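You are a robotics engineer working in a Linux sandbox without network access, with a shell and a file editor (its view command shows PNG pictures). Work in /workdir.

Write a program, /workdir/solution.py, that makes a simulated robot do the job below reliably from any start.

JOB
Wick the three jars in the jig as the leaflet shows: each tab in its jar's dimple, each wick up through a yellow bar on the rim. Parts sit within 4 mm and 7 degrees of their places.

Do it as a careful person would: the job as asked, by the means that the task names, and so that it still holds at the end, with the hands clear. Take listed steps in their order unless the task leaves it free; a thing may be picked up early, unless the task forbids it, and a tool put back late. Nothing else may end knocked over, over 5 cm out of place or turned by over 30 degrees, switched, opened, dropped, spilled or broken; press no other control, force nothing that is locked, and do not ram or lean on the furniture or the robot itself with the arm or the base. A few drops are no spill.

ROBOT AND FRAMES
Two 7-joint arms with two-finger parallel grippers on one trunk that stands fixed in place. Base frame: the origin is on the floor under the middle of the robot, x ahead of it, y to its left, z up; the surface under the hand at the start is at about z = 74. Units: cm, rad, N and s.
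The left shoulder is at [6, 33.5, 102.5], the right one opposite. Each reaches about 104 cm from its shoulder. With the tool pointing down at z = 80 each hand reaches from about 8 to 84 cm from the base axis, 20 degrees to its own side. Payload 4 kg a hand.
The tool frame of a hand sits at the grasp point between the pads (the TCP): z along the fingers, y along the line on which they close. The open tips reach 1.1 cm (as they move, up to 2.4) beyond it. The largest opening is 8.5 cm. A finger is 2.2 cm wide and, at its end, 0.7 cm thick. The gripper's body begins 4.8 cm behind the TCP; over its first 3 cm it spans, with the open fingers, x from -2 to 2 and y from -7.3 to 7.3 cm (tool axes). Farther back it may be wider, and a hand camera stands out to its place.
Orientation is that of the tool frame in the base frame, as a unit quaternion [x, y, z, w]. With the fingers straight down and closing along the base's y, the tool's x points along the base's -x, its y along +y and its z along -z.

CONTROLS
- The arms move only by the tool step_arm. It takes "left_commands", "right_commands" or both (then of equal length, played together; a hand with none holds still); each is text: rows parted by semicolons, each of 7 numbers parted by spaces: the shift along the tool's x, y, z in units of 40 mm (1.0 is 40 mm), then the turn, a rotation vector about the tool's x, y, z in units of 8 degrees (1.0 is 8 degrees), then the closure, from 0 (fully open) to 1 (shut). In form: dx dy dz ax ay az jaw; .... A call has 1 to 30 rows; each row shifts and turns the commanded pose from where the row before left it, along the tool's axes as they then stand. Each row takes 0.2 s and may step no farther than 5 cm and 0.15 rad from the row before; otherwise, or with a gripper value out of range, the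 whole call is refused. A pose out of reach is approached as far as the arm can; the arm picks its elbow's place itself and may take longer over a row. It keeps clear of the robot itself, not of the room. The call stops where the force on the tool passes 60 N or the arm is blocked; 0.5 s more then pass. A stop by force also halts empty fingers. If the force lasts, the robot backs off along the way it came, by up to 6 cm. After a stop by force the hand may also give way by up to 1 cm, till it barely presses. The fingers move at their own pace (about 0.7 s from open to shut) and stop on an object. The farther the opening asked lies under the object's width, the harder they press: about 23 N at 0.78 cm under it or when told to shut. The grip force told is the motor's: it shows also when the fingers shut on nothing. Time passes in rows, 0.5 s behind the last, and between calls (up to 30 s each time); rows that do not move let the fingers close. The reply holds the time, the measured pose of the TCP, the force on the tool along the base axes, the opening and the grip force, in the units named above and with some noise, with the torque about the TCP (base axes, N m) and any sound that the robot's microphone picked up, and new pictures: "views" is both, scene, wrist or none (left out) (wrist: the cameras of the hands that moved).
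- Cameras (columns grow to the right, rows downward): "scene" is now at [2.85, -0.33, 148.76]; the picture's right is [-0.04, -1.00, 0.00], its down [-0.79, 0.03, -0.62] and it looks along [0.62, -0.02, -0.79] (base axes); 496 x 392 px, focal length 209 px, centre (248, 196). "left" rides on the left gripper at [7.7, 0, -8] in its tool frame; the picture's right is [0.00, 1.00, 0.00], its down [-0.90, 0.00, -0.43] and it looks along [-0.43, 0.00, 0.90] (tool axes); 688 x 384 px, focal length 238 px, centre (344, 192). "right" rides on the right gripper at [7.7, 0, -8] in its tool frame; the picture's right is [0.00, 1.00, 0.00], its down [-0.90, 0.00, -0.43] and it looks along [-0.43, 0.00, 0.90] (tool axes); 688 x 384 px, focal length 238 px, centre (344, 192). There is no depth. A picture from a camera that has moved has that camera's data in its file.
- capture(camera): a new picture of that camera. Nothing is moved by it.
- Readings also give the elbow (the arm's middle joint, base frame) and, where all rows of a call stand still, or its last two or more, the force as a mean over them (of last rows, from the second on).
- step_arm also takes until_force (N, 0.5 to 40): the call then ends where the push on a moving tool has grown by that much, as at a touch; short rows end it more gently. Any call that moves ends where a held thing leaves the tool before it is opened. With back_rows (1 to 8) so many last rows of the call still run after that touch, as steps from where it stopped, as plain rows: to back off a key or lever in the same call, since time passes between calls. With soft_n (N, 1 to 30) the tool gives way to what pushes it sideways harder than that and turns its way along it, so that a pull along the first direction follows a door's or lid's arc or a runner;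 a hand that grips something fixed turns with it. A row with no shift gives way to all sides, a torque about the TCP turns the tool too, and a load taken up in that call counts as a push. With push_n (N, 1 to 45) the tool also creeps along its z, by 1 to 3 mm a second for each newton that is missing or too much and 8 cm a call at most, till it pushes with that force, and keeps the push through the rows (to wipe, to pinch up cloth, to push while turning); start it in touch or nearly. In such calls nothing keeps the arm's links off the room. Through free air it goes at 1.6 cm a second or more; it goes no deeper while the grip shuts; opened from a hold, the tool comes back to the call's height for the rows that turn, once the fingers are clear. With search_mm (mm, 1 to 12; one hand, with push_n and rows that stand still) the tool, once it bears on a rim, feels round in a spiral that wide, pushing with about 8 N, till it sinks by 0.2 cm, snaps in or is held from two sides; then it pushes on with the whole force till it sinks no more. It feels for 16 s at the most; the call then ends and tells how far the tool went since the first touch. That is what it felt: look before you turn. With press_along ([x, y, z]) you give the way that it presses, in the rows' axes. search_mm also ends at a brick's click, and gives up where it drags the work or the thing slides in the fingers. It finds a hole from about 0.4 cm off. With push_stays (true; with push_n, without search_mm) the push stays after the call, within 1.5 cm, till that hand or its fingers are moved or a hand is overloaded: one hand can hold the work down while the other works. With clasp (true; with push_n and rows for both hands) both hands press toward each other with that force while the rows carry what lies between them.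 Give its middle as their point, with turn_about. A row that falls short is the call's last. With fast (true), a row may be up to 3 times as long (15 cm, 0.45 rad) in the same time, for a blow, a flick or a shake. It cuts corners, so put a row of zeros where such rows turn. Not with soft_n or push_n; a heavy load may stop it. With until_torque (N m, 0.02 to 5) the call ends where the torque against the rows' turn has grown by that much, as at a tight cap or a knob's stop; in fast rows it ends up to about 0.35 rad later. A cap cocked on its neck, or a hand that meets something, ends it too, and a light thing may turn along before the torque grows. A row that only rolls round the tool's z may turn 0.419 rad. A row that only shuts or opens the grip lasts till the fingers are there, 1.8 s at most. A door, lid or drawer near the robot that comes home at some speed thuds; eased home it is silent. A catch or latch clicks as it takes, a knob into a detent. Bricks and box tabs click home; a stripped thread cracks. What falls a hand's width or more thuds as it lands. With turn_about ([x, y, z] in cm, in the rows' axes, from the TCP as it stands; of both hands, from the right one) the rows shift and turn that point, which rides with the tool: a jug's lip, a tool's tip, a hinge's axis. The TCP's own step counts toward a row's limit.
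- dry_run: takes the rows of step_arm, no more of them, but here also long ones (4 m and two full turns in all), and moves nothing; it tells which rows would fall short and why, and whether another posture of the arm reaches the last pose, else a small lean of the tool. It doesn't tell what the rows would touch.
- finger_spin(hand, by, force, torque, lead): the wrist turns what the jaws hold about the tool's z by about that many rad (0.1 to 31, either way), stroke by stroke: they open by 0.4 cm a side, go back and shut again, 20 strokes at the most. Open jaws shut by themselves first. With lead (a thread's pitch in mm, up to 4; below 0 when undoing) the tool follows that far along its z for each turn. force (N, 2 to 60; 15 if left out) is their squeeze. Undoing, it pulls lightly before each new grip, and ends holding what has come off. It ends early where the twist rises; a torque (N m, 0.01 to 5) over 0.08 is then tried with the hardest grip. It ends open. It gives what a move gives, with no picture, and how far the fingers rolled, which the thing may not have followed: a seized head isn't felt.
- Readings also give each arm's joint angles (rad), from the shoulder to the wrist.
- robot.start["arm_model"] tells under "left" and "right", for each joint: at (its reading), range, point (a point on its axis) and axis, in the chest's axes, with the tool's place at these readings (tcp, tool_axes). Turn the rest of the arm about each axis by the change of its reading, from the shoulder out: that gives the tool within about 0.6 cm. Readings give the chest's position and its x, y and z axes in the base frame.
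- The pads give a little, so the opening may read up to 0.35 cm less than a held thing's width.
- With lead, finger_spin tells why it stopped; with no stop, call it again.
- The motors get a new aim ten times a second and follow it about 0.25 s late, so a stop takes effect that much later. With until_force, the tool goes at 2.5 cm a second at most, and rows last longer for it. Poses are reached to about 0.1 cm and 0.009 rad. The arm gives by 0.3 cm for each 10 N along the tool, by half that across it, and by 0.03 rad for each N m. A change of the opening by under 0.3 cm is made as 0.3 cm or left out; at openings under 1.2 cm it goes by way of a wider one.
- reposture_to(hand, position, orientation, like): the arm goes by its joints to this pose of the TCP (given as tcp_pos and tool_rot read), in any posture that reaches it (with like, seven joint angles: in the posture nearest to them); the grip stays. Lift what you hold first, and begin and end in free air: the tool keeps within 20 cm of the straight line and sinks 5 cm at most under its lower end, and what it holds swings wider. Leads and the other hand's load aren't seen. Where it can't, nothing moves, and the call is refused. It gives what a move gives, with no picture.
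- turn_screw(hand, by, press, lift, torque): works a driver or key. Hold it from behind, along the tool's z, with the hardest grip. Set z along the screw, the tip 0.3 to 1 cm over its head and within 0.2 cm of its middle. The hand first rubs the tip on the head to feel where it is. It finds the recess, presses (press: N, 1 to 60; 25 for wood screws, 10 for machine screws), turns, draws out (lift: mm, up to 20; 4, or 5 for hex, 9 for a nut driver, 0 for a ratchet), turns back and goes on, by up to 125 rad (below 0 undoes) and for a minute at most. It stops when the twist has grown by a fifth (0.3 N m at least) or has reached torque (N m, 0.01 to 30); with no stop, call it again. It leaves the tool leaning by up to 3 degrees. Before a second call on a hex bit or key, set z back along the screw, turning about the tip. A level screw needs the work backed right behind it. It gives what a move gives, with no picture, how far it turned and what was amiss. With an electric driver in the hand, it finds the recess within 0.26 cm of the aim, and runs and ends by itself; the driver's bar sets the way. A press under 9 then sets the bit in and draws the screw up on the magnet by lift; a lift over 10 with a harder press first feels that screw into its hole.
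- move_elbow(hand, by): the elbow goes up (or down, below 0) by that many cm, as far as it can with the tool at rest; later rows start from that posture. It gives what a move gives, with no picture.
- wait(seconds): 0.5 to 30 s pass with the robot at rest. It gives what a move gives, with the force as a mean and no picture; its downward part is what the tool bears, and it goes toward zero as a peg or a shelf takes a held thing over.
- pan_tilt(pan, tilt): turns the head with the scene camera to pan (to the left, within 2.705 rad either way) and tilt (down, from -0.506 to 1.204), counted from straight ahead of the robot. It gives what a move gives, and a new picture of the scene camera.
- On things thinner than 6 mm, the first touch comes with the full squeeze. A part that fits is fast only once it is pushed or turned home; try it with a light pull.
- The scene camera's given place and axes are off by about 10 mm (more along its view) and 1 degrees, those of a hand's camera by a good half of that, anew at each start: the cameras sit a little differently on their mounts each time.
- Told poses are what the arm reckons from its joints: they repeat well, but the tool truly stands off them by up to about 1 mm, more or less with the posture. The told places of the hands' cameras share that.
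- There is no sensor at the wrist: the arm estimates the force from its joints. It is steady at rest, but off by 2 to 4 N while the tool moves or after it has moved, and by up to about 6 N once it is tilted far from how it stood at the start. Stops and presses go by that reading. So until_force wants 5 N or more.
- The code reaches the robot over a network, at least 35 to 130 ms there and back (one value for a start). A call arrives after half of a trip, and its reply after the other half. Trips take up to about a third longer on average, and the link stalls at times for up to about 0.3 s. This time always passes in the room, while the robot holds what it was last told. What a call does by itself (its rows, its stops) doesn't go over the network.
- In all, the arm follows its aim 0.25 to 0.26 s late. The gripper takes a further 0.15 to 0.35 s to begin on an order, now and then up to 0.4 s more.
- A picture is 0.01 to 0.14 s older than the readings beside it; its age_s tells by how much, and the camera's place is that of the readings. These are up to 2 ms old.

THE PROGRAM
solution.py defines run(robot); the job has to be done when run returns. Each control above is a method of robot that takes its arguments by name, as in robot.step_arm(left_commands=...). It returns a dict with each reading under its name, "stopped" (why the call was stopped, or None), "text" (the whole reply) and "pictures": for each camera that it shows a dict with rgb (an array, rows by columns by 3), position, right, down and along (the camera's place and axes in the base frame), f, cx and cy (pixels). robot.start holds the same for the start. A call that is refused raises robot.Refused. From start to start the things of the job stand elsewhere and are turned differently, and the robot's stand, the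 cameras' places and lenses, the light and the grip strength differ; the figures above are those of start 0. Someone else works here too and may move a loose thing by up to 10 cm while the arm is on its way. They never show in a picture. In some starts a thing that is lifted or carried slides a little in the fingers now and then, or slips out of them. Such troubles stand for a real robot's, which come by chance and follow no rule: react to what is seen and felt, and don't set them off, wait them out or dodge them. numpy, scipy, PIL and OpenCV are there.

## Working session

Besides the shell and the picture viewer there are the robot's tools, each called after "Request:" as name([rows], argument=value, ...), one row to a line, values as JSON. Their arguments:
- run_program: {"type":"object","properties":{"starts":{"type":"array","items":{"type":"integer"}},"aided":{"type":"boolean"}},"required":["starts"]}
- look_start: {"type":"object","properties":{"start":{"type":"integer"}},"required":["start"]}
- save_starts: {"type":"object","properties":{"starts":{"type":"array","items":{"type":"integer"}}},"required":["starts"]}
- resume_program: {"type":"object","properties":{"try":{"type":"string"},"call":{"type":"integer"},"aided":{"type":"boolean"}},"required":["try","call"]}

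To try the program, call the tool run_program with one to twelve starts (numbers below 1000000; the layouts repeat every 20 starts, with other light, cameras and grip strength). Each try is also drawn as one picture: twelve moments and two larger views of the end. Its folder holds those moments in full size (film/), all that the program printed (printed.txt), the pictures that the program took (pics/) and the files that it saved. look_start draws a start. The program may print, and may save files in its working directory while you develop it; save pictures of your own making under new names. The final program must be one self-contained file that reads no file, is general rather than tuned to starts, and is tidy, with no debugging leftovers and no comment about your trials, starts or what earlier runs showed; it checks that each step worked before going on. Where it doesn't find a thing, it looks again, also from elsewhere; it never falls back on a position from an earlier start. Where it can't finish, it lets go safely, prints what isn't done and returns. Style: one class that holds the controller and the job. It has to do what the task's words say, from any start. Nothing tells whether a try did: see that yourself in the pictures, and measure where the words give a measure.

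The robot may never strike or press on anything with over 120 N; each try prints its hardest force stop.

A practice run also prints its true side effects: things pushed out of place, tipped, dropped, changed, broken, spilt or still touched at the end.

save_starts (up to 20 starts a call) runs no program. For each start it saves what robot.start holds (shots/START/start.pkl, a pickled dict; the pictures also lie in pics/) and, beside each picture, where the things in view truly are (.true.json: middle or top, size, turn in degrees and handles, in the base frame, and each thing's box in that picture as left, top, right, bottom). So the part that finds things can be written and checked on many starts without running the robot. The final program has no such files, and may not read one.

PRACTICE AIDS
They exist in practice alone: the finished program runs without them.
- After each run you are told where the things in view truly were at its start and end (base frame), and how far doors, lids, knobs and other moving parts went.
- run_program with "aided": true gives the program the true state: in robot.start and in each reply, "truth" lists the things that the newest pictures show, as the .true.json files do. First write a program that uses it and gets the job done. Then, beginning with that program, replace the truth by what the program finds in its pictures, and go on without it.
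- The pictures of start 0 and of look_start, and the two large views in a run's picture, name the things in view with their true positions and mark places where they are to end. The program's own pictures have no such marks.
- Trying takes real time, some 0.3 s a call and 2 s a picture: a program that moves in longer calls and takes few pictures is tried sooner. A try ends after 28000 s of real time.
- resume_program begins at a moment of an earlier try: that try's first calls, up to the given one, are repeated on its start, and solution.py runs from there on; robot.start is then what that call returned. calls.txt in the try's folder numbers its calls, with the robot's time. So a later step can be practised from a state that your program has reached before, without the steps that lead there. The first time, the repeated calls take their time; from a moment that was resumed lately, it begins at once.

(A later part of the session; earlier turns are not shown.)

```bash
            filled = [station.slot for station in self.stations if station.parts]
            at, axes, score = find_jig(views, self.table, (60, 2), (18, 24), empty, filled)
            if score > 0.5:
                self.jig = self.jig or self.note("jig", at, axes)
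                self.shift_jig(at, axes)
                return True
            if y is None:
                return False
            views = self.tour(hand, np.array([60.0, y, self.table]))

    def shift_jig(self, at, axes):
        swing, before = axes @ self.jig.axes.T, self.jig.at
        for thing in [self.jig, *(part for station in self.stations for part in station.parts.values())]:
            thing.at, thing.axes = at + swing @ (thing.at - before), swing @ thing.axes

    def refit_jig(self, views):
        empty = [station.slot for station in self.stations if not station.parts]
        at, axes, score = fit_contours(views, jig_contours(empty), self.jig.at, self.jig.axes,
                                       (0.4, 0.4, 0, 0, 0, 0.03))
        if score > 0.42:
            self.shift_jig(at, axes)
        return score > 0.42

    def refit(self, part, views, contours=None, least=0.5):
        """Follow a part's small shifts over the table; tells whether it is still seen there."""
        if part.kind == "bar":
            at, axes, score = fit_bar(views, part.at, part.axes, (1, 1, 0, 0, 0, 0.3))
        else:
            contours = contours or (rim_contours() if part.kind == "jar" else wick_contours())
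            at, axes, score = fit_contours(views, contours, part.at, part.axes,
                                           (0.5, 0.5, 0, 0, 0, 0.1 * (tilt(part.axes) > 45 * DEG)))
        if score > least:
            part.at, part.axes = at, axes
        return score > least

    def scan(self, kind, views, centre, half=18.0):
        """Find anew the loose parts of a kind round a point."""
        def supports(spot):
            tops = [heights(thing)[1] for thing in (self.jig, *self.known("jar")) if beside(thing, spot) < 0]
            return [self.floor(spot), *tops, *(top - BAR_FEET for top in tops[1:])]

        def take(fits, least, apart):
            for at, axes, score in sorted(fits, key=lambda fit: -fit[2]):
                spot = middle(Record(kind=kind, at=at, axes=axes))
                if (score > least and len(self.known(kind)) < 3
                        and all(np.linalg.norm(middle(part) - spot) > apart for part in self.known(kind))
                        and all(distance_to(leaflet, spot) > 0.5 for leaflet in self.known("leaflet"))):
                    self.note(kind, at, axes)

        self.forget(*[part for part in self.loose(kind) if np.abs(middle(part) - centre)[:2].max() < half - 4])
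        points = grid(centre, half, 0.2, self.table)
        points[..., 2] = np.where(beside(self.jig, points) < 0, heights(self.jig)[1], self.floor(points))
        if kind == "bar":
            take(find_bars(views, centre, half, self.table, supports), 0.55, 1.3)
        elif kind == "jar":
            take(find_upright(views, rim_contours, points), 0.53, 5.0)
        else:
            take(find_upright(views, wick_contours, points), 0.65, 1.0)
            if len(self.known(kind)) < 3:
                take(find_fallen_wicks(views, centre, half, self.table), 0.62, 1.0)

    def search(self, hand, kind, near):
        """Look for the parts of a kind, first round a point and then farther afield."""
        near = np.array([*near[:2], self.table])
        side = SIDE[hand]
        farther = [np.array([x, y * side, self.table]) for x in (44, 66) for y in (-14, 12, 36)]
        for centre in [near, *sorted(farther, key=lambda spot: np.linalg.norm(spot - near))]:
            views = self.tour(hand, centre)
            if len(views) < 3:
                continue
            if np.linalg.norm(centre - self.jig.at) < 16:
                if not self.refit_jig(views):
                    self.locate_jig(hand, views)
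                for station in self.stations:
                    self.judge(station, views)
            self.scan(kind, views, centre)
            if len(self.known(kind)) == 3:
                return

    # ------------------------------------------------------------------ checking

    def seat(self, kind, station):
        """Where a part of this kind belongs at a station."""
        if kind == "jar":
            return self.jig.at + self.jig.axes @ [station.slot * POCKET_PITCH, 0, POCKET_FLOOR]
        return station.parts["jar"].at + UP * (DIMPLE_FLOOR if kind == "wick" else JAR_HEIGHT - BAR_FEET)

    def jar_is_seated(self, station, views):
        jar = station.parts["jar"]
        return self.refit(jar, views, least=0.45) and np.linalg.norm(jar.at - self.seat("jar", station)) < 0.5

    def wick_is_seated(self, station, views):
        wick, seat = station.parts["wick"], self.seat("wick", station)
        wick.at, wick.axes, _ = fit_contours(views, wick_contours(), seat, np.eye(3), (0.3, 0.3, 0, 0.1, 0.1, 0))
        return (trace(views, stick_contours(), wick.at[None], wick.axes)[0] > 0.4
                and np.linalg.norm(wick.at - seat) < 0.33 and tilt(wick.axes) < 5 * DEG)

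    def bar_is_seated(self, station, views):
        bar, seat = station.parts["bar"], self.seat("bar", station)
        across = self.jig.axes @ spin(np.pi / 2)
        bar.at, bar.axes, score = fit_bar(views, seat, across, (0.5, 0.5, 0.1, 0.03, 0.03, 0.2))
        threaded = fit_contours(views, stick_contours(16, 6.8), bar.at - UP * (JAR_HEIGHT - BAR_FEET - DIMPLE_FLOOR),
                                np.eye(3), (0.12, 0.12, 0, 0, 0, 0))[2]
        return (score > 0.6 and threaded > 0.3 and np.linalg.norm(bar.at - seat) < 0.37
                and abs(bar.axes[2, 0]) < 3 * DEG and abs(bar.axes[:, 0] @ self.jig.axes[:, 0]) < 6 * DEG)

    def judge(self, station, views):
        """Check a station's topmost part; one that is not in its place is forgotten, to be found anew."""
        if not station.parts:
            return True
        kind = KINDS[len(station.parts) - 1]
        spots = self.seat(kind, station) + circle(2.0, 0.0, 8)[0] + UP * {"jar": 5.8, "wick": 5.0, "bar": 1.0}[kind]
        views = [view for view in views if in_sight(view, spots).mean() > 0.8]
        if not views:
            return True
        if kind != "jar":
            self.refit(station.parts["jar"], views)
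        if {"jar": self.jar_is_seated, "wick": self.wick_is_seated, "bar": self.bar_is_seated}[kind](station, views):
            return True
        self.forget(station.parts.pop(kind))
        return False
EOF
cat > src/e_job.py <<'EOF'

    # ------------------------------------------------------------------ planning a carry

    def grips(self, part, frame, leans):
        """Ways to take a part from above; the leans are those of the tool once `frame` stands upright."""
        standing = tilt(part.axes) < 45 * DEG
        for heading, lean in itertools.product(np.arange(0, 360, 90 if part.kind == "bar" else 30) * DEG, leans):
            axes = frame @ tool_axes(heading, lean)
            slant = np.arctan2(axes[2, 0], -axes[2, 2])
            if axes[2, 2] > -0.4 or abs(axes[2, 1]) > 0.5:
                continue
            grip = Record(axes=axes, heading=heading, cost=2 * abs(lean - 25 * DEG) + abs(axes[2, 1]))
            if part.kind == "jar":
                yield Record(**vars(grip), width=2 * JAR_RADIUS, gap=7.6,
                             place=part.at + part.axes[:, 2] * (4.8 if standing else 3.2))
            elif part.kind == "wick" and standing:
                ahead = 1.1 * np.cos(lean) + 2.4 * np.sin(lean) - 0.85
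                yield Record(**vars(grip), width=WICK_WIDTH, gap=3.0,
                             place=part.at + frame @ ((WICK_LENGTH + 0.2) * UP - ahead * level(heading)))
            else:
                yield from self.low_grips(part, grip, slant)

    def low_grips(self, part, grip, slant):
        """Grips on a flat-lying part, with the lowest corner of the pads just above its support."""
        if part.kind == "wick":
            spot, width, lifts = part.at + 3.6 * part.axes[:, 2], WICK_WIDTH, (0.15,)
        else:
            by_ends = abs(grip.axes[:, 1] @ part.axes[:, 0]) > 0.7
            spot, width, lifts = middle(part), 2 * BAR_HALF[int(not by_ends)], (0.25, 0.6, 1.0)
            grip.cost += 0.5 * (not by_ends)
        tip, sin, cos = tip_reach(width), np.sin(abs(slant)), np.cos(slant)
        wedge = np.clip(0.75 / np.tan(2 * abs(slant) + 1e-6), -1.0, 1.0)
        ahead = np.sign(slant) * (tip * sin - 1.1 * cos + wedge) * unit(np.cross(UP, grip.axes[:, 1]))
        support = max(self.floor(spot), spot[2] - 0.8)
        for lift in lifts:
            place = np.array([*spot[:2], support + lift + 1.1 * sin + tip * cos]) - ahead
            yield Record(**{**vars(grip), "cost": grip.cost + 5 * (lift - lifts[0])}, place=place, width=width,
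                         gap=min(FULL_GAP, max(width + 1.6, 3.0)))

    def carry_height(self, part, foot):
        """How high a part's foot has to pass on the straight way to a place."""
        way = np.linspace(middle(part), foot, 40)
        reach = {"jar": 5.2, "wick": 2.2, "bar": 6.0}[part.kind]
        tops = [heights(thing)[1] for thing in self.things if thing is not part and thing.kind != "leaflet"
                and distance_to(thing, way * [1, 1, 0] + middle(thing)[2] * UP).min() < reach]
        return max([self.table + TRAY_LIP, heights(part)[0], *tops]) + 1.0

    def plan_carry(self, hand, part, goals, frame, leans, slack=0.0):
        """The best way to carry a part to one of the goals: (foot, yaw of `frame` there, cost)."""
        turning = tilt(frame) > 40 * DEG
        highs = [self.carry_height(part, foot) + 4.0 * turning for foot, _, _ in goals]
        under = [thing for station in self.stations for thing in station.parts.values()
                 if thing.kind == "wick" and np.linalg.norm((thing.at - goals[0][0])[:2]) < 1]
        plans = []
        for grip in self.grips(part, frame, leans):
            room = min(self.clearance(grip.place[None], grip.axes[None], gap, [part])[0]
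                       for gap in (grip.gap, grip.width))
            if room < 0.15:
                continue
            swings = spin(np.array([yaw for _, yaw, _ in goals])) @ frame.T
            places = (np.array([foot for foot, _, _ in goals]) + UP * BODIES[part.kind][2] / 2
                      + swings @ (grip.place - middle(part)))
            rooms = self.clearance(places + slack * UP, swings @ grip.axes, min(FULL_GAP, grip.width + 1.2),
                                   [part, *under])
            for (foot, yaw, cost), high, swing, place, there in zip(goals, highs, swings, places, rooms):
                if there < 0.3 or np.linalg.norm(rotvec(swing)) > 160 * DEG:
                    continue
                cost += grip.cost + 2 * max(0, 1 - room) + 2 * max(0, 0.8 - there)
                cost += 0.8 * abs(np.sin(grip.heading + yaw - bearing(self.jig.axes[:, 0]))) * (part.kind != "bar")
                hover = max(self.table + TRAVEL_HEIGHT, grip.place[2] + 8)
                poses = [(np.array([*grip.place[:2], hover]), grip.axes), (grip.place, grip.axes),
                         (grip.place + UP * (high - heights(part)[0]), grip.axes),
                         (place + UP * (high - foot[2]), swing @ grip.axes), (place + slack * UP, swing @ grip.axes)]
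                plans.append(Record(poses=poses, cost=cost, grip=grip, foot=foot))
        return self.choose(hand, plans)

    def plan_seating(self, hand, part, station):
        if tilt(part.axes) > (35 if part.kind == "wick" else 15) * DEG:
            return None
        yaws = bearing(self.jig.axes[:, 0]) + np.arange(90, 450, 180 if part.kind == "bar" else 30) * DEG
        goals = [(self.seat(part.kind, station), yaw, 0.0) for yaw in yaws]
        return self.plan_carry(hand, part, goals, part.axes, np.array([15, 25, 35]) * DEG)

    def free_spots(self, hand, part):
        """Places on the bare table in front of the trays, the nearest to a part first."""
        spots = grid((45, 16 * SIDE[hand]), (8, 20), 4.0, self.table).reshape(-1, 3)
        room = np.min([spots[:, 1] - self.wall - 8, *(distance_to(thing, spots + UP) for thing in self.things
                                                      if thing is not part)], 0)
        chosen = []
        for spot in sorted(spots[room > 6], key=lambda spot: np.linalg.norm(spot - part.at)):
            if all(np.linalg.norm(spot - other) > 9 for other in chosen):
                chosen.append(spot)
        return chosen[:5]

    def plan_righting(self, hand, part):
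        """A way to stand a part on the bare table, a bar turned as it will be needed.

        A bar on its back is turned on to its side first.
        """
        frames = [part.axes]
        if part.kind == "bar" and tilt(part.axes) > 125 * DEG:
            frames = [part.axes @ turn([sense * np.pi / 2, 0, 0]) for sense in (-1, 1)]
        across = bearing(self.jig.axes[:, 1])
        goals = [(spot, across + off, 0.03 * np.linalg.norm(spot - part.at) + 3 * abs(np.sin(off)) * (part.kind == "bar"))
                 for spot in self.free_spots(hand, part) for off in np.arange(0, 360, 30) * DEG]
        plans = [self.plan_carry(hand, part, goals, frame, np.arange(-55, 80, 10) * DEG, 0.6)
                 for frame in frames if goals]
        return min(filter(None, plans), key=lambda plan: plan.total, default=None)

    # ------------------------------------------------------------------ handling

    def fetch(self, hand, part, plan):
        """Come down on a part, following it by eye, and grip it; tells whether it is held."""
        grip, (at, axes) = plan.grip, (part.at, part.axes)
        if not self.travel(hand, plan):
            return False
        near = max(heights(part)[1] + 3.5 - grip.place[2], 3.0)
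        for rise, options in ((near, {}), (0.0, {"step": 1.5, "until_force": 8}), (0.0, {"step": 0.5})):
            view = self.look(hand)
            spots = part.at + line((0, 0, 0), BODIES[part.kind][2] * UP, 6)[0] @ part.axes.T
            if in_sight(view, spots).mean() > 0.8 and not self.refit(part, [view]):
                return False
            swing = part.axes @ axes.T
            if np.linalg.norm(part.at - at) > 0.8 or np.linalg.norm(rotvec(swing)) > 8 * DEG:
                return False
            if self.gap[hand] != grip.gap:
                self.set_gap(hand, grip.gap)
            if self.move(hand, part.at + swing @ (grip.place - at) + rise * UP, swing @ grip.axes, **options):
                return False
        self.set_gap(hand, max(0.0, grip.width - 0.8))
        self.load = Record(hand=hand, part=part, width=grip.width)
        return self.holds()

    def holds(self):
        gap = self.reading[self.load.hand + "_finger_gap"]
        return abs(gap - self.load.width) < min(0.35, self.load.width / 2)

    def haul(self, place, axes=None, **options):
        """Move the hand with its load; tells whether it still has it and nothing was in the way."""
        hand, part = self.load.hand, self.load.part
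        before, before_axes = self.aim[hand]
        stopped = self.move(hand, place, axes, **{"step": 3.0, **options})
        swing = self.aim[hand][1] @ before_axes.T
        part.at, part.axes = self.aim[hand][0] + swing @ (part.at - before), swing @ part.axes
        return self.holds() and (not stopped or "until_force" in options)

    def bring(self, foot, **options):
        """Move the load's foot to a place, a bar squarely across the jig."""
        part, (place, axes) = self.load.part, self.aim[self.load.hand]
        off = wrap(bearing(self.jig.axes[:, 1]) - bearing(part.axes[:, 0]), np.pi)
        swing = spin(off if part.kind == "bar" else 0.0)
        return self.haul(foot + swing @ (place - part.at), swing @ axes, **options)

    def watch_load(self):
        """Look where the load sits in the fingers; gives the view."""
        view, part = self.look(self.load.hand), self.load.part
        self.refit(part, [view], tab_contours() if part.kind == "wick" else None)
        return view

    def take_aim(self, station):
        """Look at the load and at the station under it; tells whether both are as expected."""
        view = self.watch_load()
        found = self.refit_jig([view])
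        if self.load.part.kind == "wick":
            found = self.refit(station.parts["jar"], [view], least=0.55) or found
        return found and self.holds()

    def lower_into(self, station):
        """Lower the load until it rests in its seat; where it rests too high, feel round for the seat."""
        part = self.load.part
        entries, slack = {"jar": ((2.2,), 0.6), "wick": ((1.4,), 0.25), "bar": ((4.6, 1.3), 0.3)}[part.kind]
        for entry in entries:
            if not (self.take_aim(station) and self.bring(self.seat(part.kind, station) + entry * UP, step=1.0,
                                                          until_force=6)):
                return False
        ahead, aside = self.jig.axes[:, 0], self.jig.axes[:, 1]
        for shift in (0, 0), (0, 1), (0, -1), (1, 0), (-1, 0), (0, 0):
            if not self.take_aim(station):
                return False
            seat = self.seat(part.kind, station)
            spot = seat + 0.2 * (shift[0] * ahead + shift[1] * aside)
            if not (self.bring([*spot[:2], part.at[2]]) and self.bring(spot - UP, step=0.4, until_force=5)):
                return False
            high = part.at[2] - seat[2]
            if high < slack or shift is LAST:
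                return high < 0.8
            self.bring(part.at + 0.8 * UP)
        return False

    def let_go(self):
        """Open the fingers and rise clear of what they held."""
        hand, self.load, width = self.load.hand, None, self.load.width
        self.set_gap(hand, min(FULL_GAP, width + 1.3))
        self.rise(hand)
        self.set_gap(hand, FULL_GAP)

    def put_down(self):
        """Set the load down on the bare table, or where it is if no free place can be reached."""
        hand, part = self.load.hand, self.load.part
        place, axes = self.aim[hand]
        for spot in self.free_spots(hand, part):
            there = place + spot - part.at + UP * (self.carry_height(part, spot) - spot[2])
            if self.holds() and self.follow(hand, self.joints(hand)[None], there, axes, 12)[1][0] > 0:
                if self.haul([*place[:2], there[2]]):
                    self.haul(there)
                break
        self.lower_to_rest()

    def lower_to_rest(self):
        if self.holds():
            drop = heights(self.load.part)[0] - self.table
            self.haul(self.aim[self.load.hand][0] - UP * (drop + 0.6), step=0.4, until_force=5)
        self.let_go()

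    def carry(self, hand, part, plan, station=None):
        """Carry a part to a station or to the bare table, and check the outcome by eye."""
        kind = part.kind
        arrived = self.fetch(hand, part, plan) and self.haul(*plan.poses[2])
        if arrived and station:
            self.watch_load()
        arrived = arrived and self.haul(*plan.poses[3])
        if arrived and station and self.lower_into(station):
            part.at = np.array([*part.at[:2], self.seat(kind, station)[2]])
            station.parts[kind] = part
            self.let_go()
            views = self.glance(hand)
            self.refit_jig(views)
            if self.judge(station, views):
                return
        elif arrived and not station:
            self.lower_to_rest()
        elif self.load and self.holds():
            self.put_down()
        elif self.load:
            self.let_go()
        self.rise(hand)
        self.forget(part)
        self.search(hand, kind, middle(part))

    # ------------------------------------------------------------------ the job

    def tackle(self, kind, station):
        """Take one step toward having a part of this kind in its place at a station."""
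        seat = self.seat(kind, station)
        in_the_way = [part for other in KINDS if other != kind for part in self.loose(other)
                      if np.linalg.norm((middle(part) - seat)[:2]) < 4.5]
        hand = HAND_FOR[in_the_way[0].kind if in_the_way else kind]
        self.park(HANDS[hand == "left"])
        if not in_the_way and not self.loose(kind):
            self.search(hand, kind, seat - [6, -16 * SIDE[hand], 0])
        parts = in_the_way or sorted(self.loose(kind), key=lambda part: np.linalg.norm(part.at - seat))
        for part in [] if in_the_way else parts:
            plan = self.plan_seating(hand, part, station)
            if plan:
                return self.carry(hand, part, plan, station)
        for part in parts:
            plan = self.plan_righting(hand, part)
            if plan:
                return self.carry(hand, part, plan)
        station.tries[kind] += TRIES // 2

    def next_step(self):
        """All jars, then all wicks, then all bars, from the far pocket to the near one."""
        for done, kind in enumerate(KINDS):
            for station in self.stations:
                if len(station.parts) == done and station.tries[kind] < TRIES:
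                    station.tries[kind] += 1
                    return kind, station
        return None

    def inspect(self):
        """Look the whole jig over; tells whether all that was placed is still in its place."""
        self.park("left")
        views = self.tour("right", self.jig.at, INSPECTION)
        if len(views) < 2 or not self.refit_jig(views):
            return True
        for station in self.stations:
            kind = KINDS[len(station.parts) - 1]
            if not self.judge(station, views):
                self.search("right", kind, self.jig.at)
                return False
        return True

    def work(self):
        for hand in ("right", "left"):
            self.park(HANDS[hand == "left"])
            if not self.survey(hand):
                print(f"The things on the {hand} were not found.")
                return
        while True:
            step = self.next_step()
            if step:
                self.tackle(*step)
            elif self.inspect():
                return

    def finish(self):
        """Let go safely, take the hands clear and tell what is left undone."""
        if self.load:
            self.put_down()
        for hand in HANDS:
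            self.park(hand)
        for station, name in zip(self.stations, ("far", "middle", "near")):
            for kind in KINDS[len(station.parts):]:
                print(f"Not done: the {kind} at the {name} pocket.")


def run(robot):
    job = WickingJob(robot)
    try:
        job.work()
    except robot.Refused as refusal:
        print("The robot refused a call:", refusal)
    finally:
        job.finish()
EOF
python - <<'EOF'
s=open('/workdir/src/e_job.py').read()
s=s.replace("""        for shift in (0, 0), (0, 1), (0, -1), (1, 0), (-1, 0), (0, 0):
""","""        for left, shift in zip(range(5, -1, -1), ((0, 0), (0, 1), (0, -1), (1, 0), (-1, 0), (0, 0))):
""").replace("if high < slack or shift is LAST:","if high < slack or not left:")
open('/workdir/src/e_job.py','w').write(s)
s=open('/workdir/src/a_head.py').read()
s=s.replace("from types import","import itertools\nfrom types import").replace("WICK_LENGTH, TAB_RADIUS = 8.6, 1.0","WICK_LENGTH, WICK_WIDTH, TAB_RADIUS = 8.6, 0.3, 1.0")
s=s.replace("TRAVEL_HEIGHT = 17.5\n",'''TRAVEL_HEIGHT = 17.5
TRIES = 8
# Views of a point for the left hand, mirrored for the right: heading and lean of the tool in
# degrees, and the camera's offset from the point.
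OVERVIEW = [(0, 25, (0, 0, 38))]
VANTAGES = [(0, 25, (0, 0, 32)), (70, 25, (7, -3, 28)), (110, 0, (-2, 8, 28)), (0, 42, (-7, 0, 28)),
            (-70, 10, (0, -9, 28))]
INSPECTION = [(0, 25, (-4, 11, 29)), (0, 30, (-11, 0, 29)), (0, 25, (-4, -11, 29))]
''')
open('/workdir/src/a_head.py','w').write(s)
s=open('/workdir/src/b3_scan.py').read()
s=s.replace('''def find_jig(views, table, centre, half):
    """The empty jig: its place, axes and score."""''','''def find_jig(views, table, centre, half, empty, filled):
    """The jig, with jars in the filled slots: its place, axes and score."""''')
s=s.replace('''    places, yaws = [], []
    for yaw in np.arange(-90, 90, 2) * DEG:
        pitch = POCKET_PITCH / step * level(yaw)[:2]
        rows = mouths + ndimage.shift(mouths, pitch, order=1) + ndimage.shift(mouths, -pitch, order=1)
''','''    rims = sweep(views, rim_contours(14), points + POCKET_FLOOR * UP) if filled else None
    places, yaws = [], []
    for yaw in np.arange(-90, 90, 2) * DEG:
        pitch = POCKET_PITCH / step * level(yaw)[:2]
        rows = sum(ndimage.shift(rims if slot in filled else mouths, -slot * pitch, order=1)
                   for slot in (-1, 0, 1))
''').replace("jig_contours((-1, 0, 1))","jig_contours(empty)")
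open('/workdir/src/b3_scan.py','w').write(s)
EOF
cat > src/z_log.py <<'EOF'


# ---- development logging (not part of the final program)
import pickle,time
class Rec:
    def __init__(s,r): s.r=r; s.start=r.start; s.Refused=r.Refused; s.log=[]; s.n=0; s.add(r.start); s.truth=r.start.get('truth')
    def add(s,o):
        if o.get('pictures'):
            s.truth=o.get('truth'); s.log.append(dict({k:v for k,v in o.items() if k not in('pictures','text')},tag='/'.join(STACK[-2:]),n=s.n,pics={c:{k:v for k,v in p.items() if k!='rgb'} for c,p in o['pictures'].items()}))
    def __getattr__(s,n):
        def f(**kw):
            s.n+=1
            try: o=getattr(s.r,n)(**kw)
            except s.Refused as e: say('!REFUSED',n,str(e)[:150]); raise
            s.add(o)
            if o.get('stopped') and 'as much as was asked' not in o['stopped']: say('!STOP',n,o['stopped'][:80])
            if any(w in o['text'] for w in('thud','click','crack','shatter','sound','heard')): say('!SOUND',[l for l in o['text'].split('\n') if any(w in l for w in('thud','click','crack','sound','heard'))])
            return o
        return f
STACK=[]; LOG=open('trace.txt','w'); JOB=[]
def fmt(x):
    if isinstance(x,Record):
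        if hasattr(x,'kind'): return f'{x.kind}{fmt(x.at)}t{tilt(x.axes)/DEG:.0f}y{bearing(x.axes[:,0])/DEG:.0f}'
        if hasattr(x,'slot'): return f'slot{x.slot}'
        if hasattr(x,'grip'): g=x.grip; b=x.poses[4][1]; return f'plan(w{g.width} A{bearing(np.cross(UP,g.axes[:,1]))/DEG:.0f} l{np.arctan2(g.axes[2,0],-g.axes[2,2])/DEG:.0f} B{bearing(np.cross(UP,b[:,1]))/DEG:.0f} l{np.arctan2(b[2,0],-b[2,2])/DEG:.0f} to{fmt(x.foot)} c{x.cost:.1f}/{x.total:.1f})'
        return 'R'
    if isinstance(x,np.ndarray): return f'<t{tilt(x)/DEG:.1f}y{bearing(x[:,0])/DEG:.1f}>' if x.shape==(3,3) else '['+' '.join(f'{v:.2f}' for v in x)+']' if x.ndim==1 and len(x)<8 else 'A'
    if isinstance(x,(float,np.floating)): return f'{x:.2f}'
    if isinstance(x,tuple): return '('+' '.join(map(fmt,x))+')'
    if isinstance(x,list): return f'#{len(x)}' if not x or not isinstance(x[0],tuple) or len(x[0])!=3 or not isinstance(x[0][2],float) else ' '.join(map(fmt,sorted(x,key=lambda f:-f[2])[:5]))
    return str(x)
def say(*a):
    j=JOB[0]; t=f"{j.robot.n} t{j.reading['time']:.0f} "+' '*len(STACK)+' '.join(map(str,a)); LOG.write(t+'\n'); LOG.flush()
    if str(a[0])[0]=='!': print(t[:170])
def logged(f,name,enter=False,loud=lambda a,r:False):
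    def g(*a,**k):
        b=[x for x in a if not isinstance(x,WickingJob)]
        if enter: say(('!' if name in('search','put_down') else '')+name,*map(fmt,b))
        STACK.append(name)
        try: r=f(*a,**k)
        finally: STACK.pop()
        if not enter or r is not None: say(('!' if loud(b,r) else '')+'='+name,*([] if enter else [fmt(x) for x in b if isinstance(x,(Record,str))]),fmt(r))
        return r
    return g
for n in 'survey search scan carry fetch lower_into put_down inspect locate_jig tackle glance tour'.split(): setattr(WickingJob,n,logged(getattr(WickingJob,n),n,True,lambda a,r:r is False))
for n in 'plan_seating plan_righting jar_is_seated wick_is_seated bar_is_seated note take_aim travel'.split(): setattr(WickingJob,n,logged(getattr(WickingJob,n),n,False,(lambda a,r:r is not None) if n=='plan_righting' else lambda a,r:r is not None and not r))
def top(f,name):
    g=logged(f,name)
    return lambda *a,**k:(f if STACK and STACK[-1].startswith('find_') else g)(*a,**k)
for n in 'fit_contours fit_bar find_upright find_bars find_fallen_wicks find_jig find_border calibrate'.split(): globals()[n]=top(globals()[n],n)
_bring=WickingJob.bring
def bring(s,foot,**k):
    r=_bring(s,foot,**k); say('bring',fmt(np.array(foot)),'->',fmt(s.load.part.at),k.get('until_force',''),r); return r
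WickingJob.bring=bring
_init=WickingJob.__init__
def init(s,r): _init(s,r); JOB[:]=[s]
WickingJob.__init__=init
_run=run
def run(robot):
    robot=Rec(robot)
    try: _run(robot)
    finally: pickle.dump((robot.log,JOB[0].mount,JOB[0].wood),open('log2.pkl','wb'))
EOF
cat > build.sh <<'EOF'
#!/bin/sh
# ./build.sh [extra dev files]
cat src/a_head.py src/b1_views.py src/b2_find.py src/b3_scan.py src/c_motion.py src/d_look.py src/e_job.py "$@" > solution.py && python -m pyflakes solution.py 2>/dev/null | head; python -c "import ast;ast.parse(open('solution.py').read())"; wc -l solution.py
EOF
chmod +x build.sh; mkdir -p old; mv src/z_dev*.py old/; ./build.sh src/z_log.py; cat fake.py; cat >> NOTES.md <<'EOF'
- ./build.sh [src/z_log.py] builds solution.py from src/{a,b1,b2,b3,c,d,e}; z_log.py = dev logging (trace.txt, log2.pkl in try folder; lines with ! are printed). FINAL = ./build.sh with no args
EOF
```

```text
1489 solution.py
# kinematic stand-in for offline planning checks
import pickle,numpy as np,copy
from scipy.spatial.transform import Rotation
class Fake:
    Refused=ValueError
    def __init__(s,start,mod):
        s.start=pickle.load(open(f'shots/{start}/start.pkl','rb')); s.st=dict(s.start); s.m=mod; s.j=mod.WickingJob(s)
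        s.p={h:s.j.pose(h) for h in mod.HANDS}
    def out(s,h,q):
        s.st=dict(s.st); s.st[h+'_joint angles']=list(q); s.st[h+'_tcp_pos']=list(s.p[h][0]); s.st[h+'_tool_rot']=list(Rotation.from_matrix(s.p[h][1]).as_quat()); s.st['truth']=[]; return s.st
    def step_arm(s,left_commands=None,right_commands=None,**kw):
        h='left' if left_commands else 'right'; q=np.array(s.st[h+'_joint angles'])[None]; p,R=s.p[h]
        for r in (left_commands or right_commands).split(';'):
            v=np.array(r.split(),float); p=p+R@v[:3]*4; R=R@s.m.turn(np.radians(v[3:6]*8))
            for _ in range(2): q,_m=s.j.ik_step(h,q,p[None],R[None])
        s.p[h]=(p,R); return s.out(h,q[0])
    def reposture_to(s,hand,position,orientation,like):
        s.p[hand]=(np.array(position),Rotation.from_quat(orientation).as_matrix()); return s.out(hand,like)
    def capture(s,camera): return s.st
```

Request:
run_program(starts=[1], aided=true)

```text
start 1: the program ran to its end; ended at 925 s after 458 calls; force stops 0; side effects: none; picture: runs/008_start1/film.png
truly, at the start (base frame, cm): jar jig middle [62.2, -9.3, 75.3], turned -36.0 degrees; candle jar middle [59.5, 17.1, 77.3], turned -94.0 degrees; tabbed wick middle [68.3, -30.0, 78.7], turned -90.0 degrees; centring bar middle [46.9, -28.1, 74.7], turned 67.0 degrees; candle jar middle [57.9, 25.5, 77.3], turned -50.0 degrees; tabbed wick middle [68.3, -37.0, 78.7], turned -90.0 degrees; centring bar middle [58.8, -37.0, 75.1], turned 3.0 degrees; candle jar middle [69.0, 22.0, 77.3], turned -94.0 degrees; tabbed wick middle [68.3, -44.0, 78.7], turned -90.0 degrees; centring bar middle [58.8, -43.5, 75.1], turned 7.0 degrees; wick tray middle [62.8, -37.0, 74.6], turned -90.0 degrees; jar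 tray middle [64.1, 22.8, 74.6], turned -94.0 degrees; wicking leaflet middle [90.7, -7.4, 87.3], turned -89.0 degrees
truly, at the end (base frame, cm): jar jig middle [62.2, -9.3, 75.3], turned -36.0 degrees; candle jar middle [69.1, -14.2, 78.1], turned -70.0 degrees; centring bar middle [62.3, -9.4, 81.3], turned 53.0 degrees; candle jar middle [55.3, -4.3, 78.1], turned -89.0 degrees; centring bar middle [69.2, -14.1, 81.3], turned 55.0 degrees; candle jar middle [62.3, -9.3, 78.1], turned -130.0 degrees; tabbed wick middle [55.2, -4.4, 80.1], turned -78.0 degrees; centring bar middle [49.1, -16.0, 74.7], turned 53.0 degrees; wick tray middle [62.8, -37.0, 74.6], turned -90.0 degrees; jar tray middle [64.1, 22.8, 74.6], turned -94.0 degrees
164 t270   !STOP step_arm stopped in row 3 (right hand): the held thing left the tool; the commanded pose 
167 t274   !search right wick [68.32 -43.96 86.31]
273 t441    !=take_aim slot-1 False
273 t441   !=lower_into False
273 t441   !put_down
279 t454   !search right bar [49.09 -15.97 74.75]
291 t490    !=bar_is_seated slot1 False
291 t490    !=bar_is_seated slot0 False
291 t490    !=wick_is_seated slot-1 False
316 t554    !=wick_is_seated slot1 False
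316 t554    !=wick_is_seated slot0 False
316 t554    !=jar_is_seated slot-1 False
365 t686  !search left jar [52.88 9.14 74.80]
425 t834   !=jar_is_seated slot1 False
425 t834   !=jar_is_seated slot0 False
Not done: the jar at the far pocket.
Not done: the wick at the far pocket.
Not done: the bar at the far pocket.
Not done: the jar at the middle pocket.
Not done: the wick at the middle pocket.
Not done: the bar at the middle pocket.
Not done: the jar at the near pocket.
Not done: the wick at the near pocket.
Not done: the bar at the near pocket.
```

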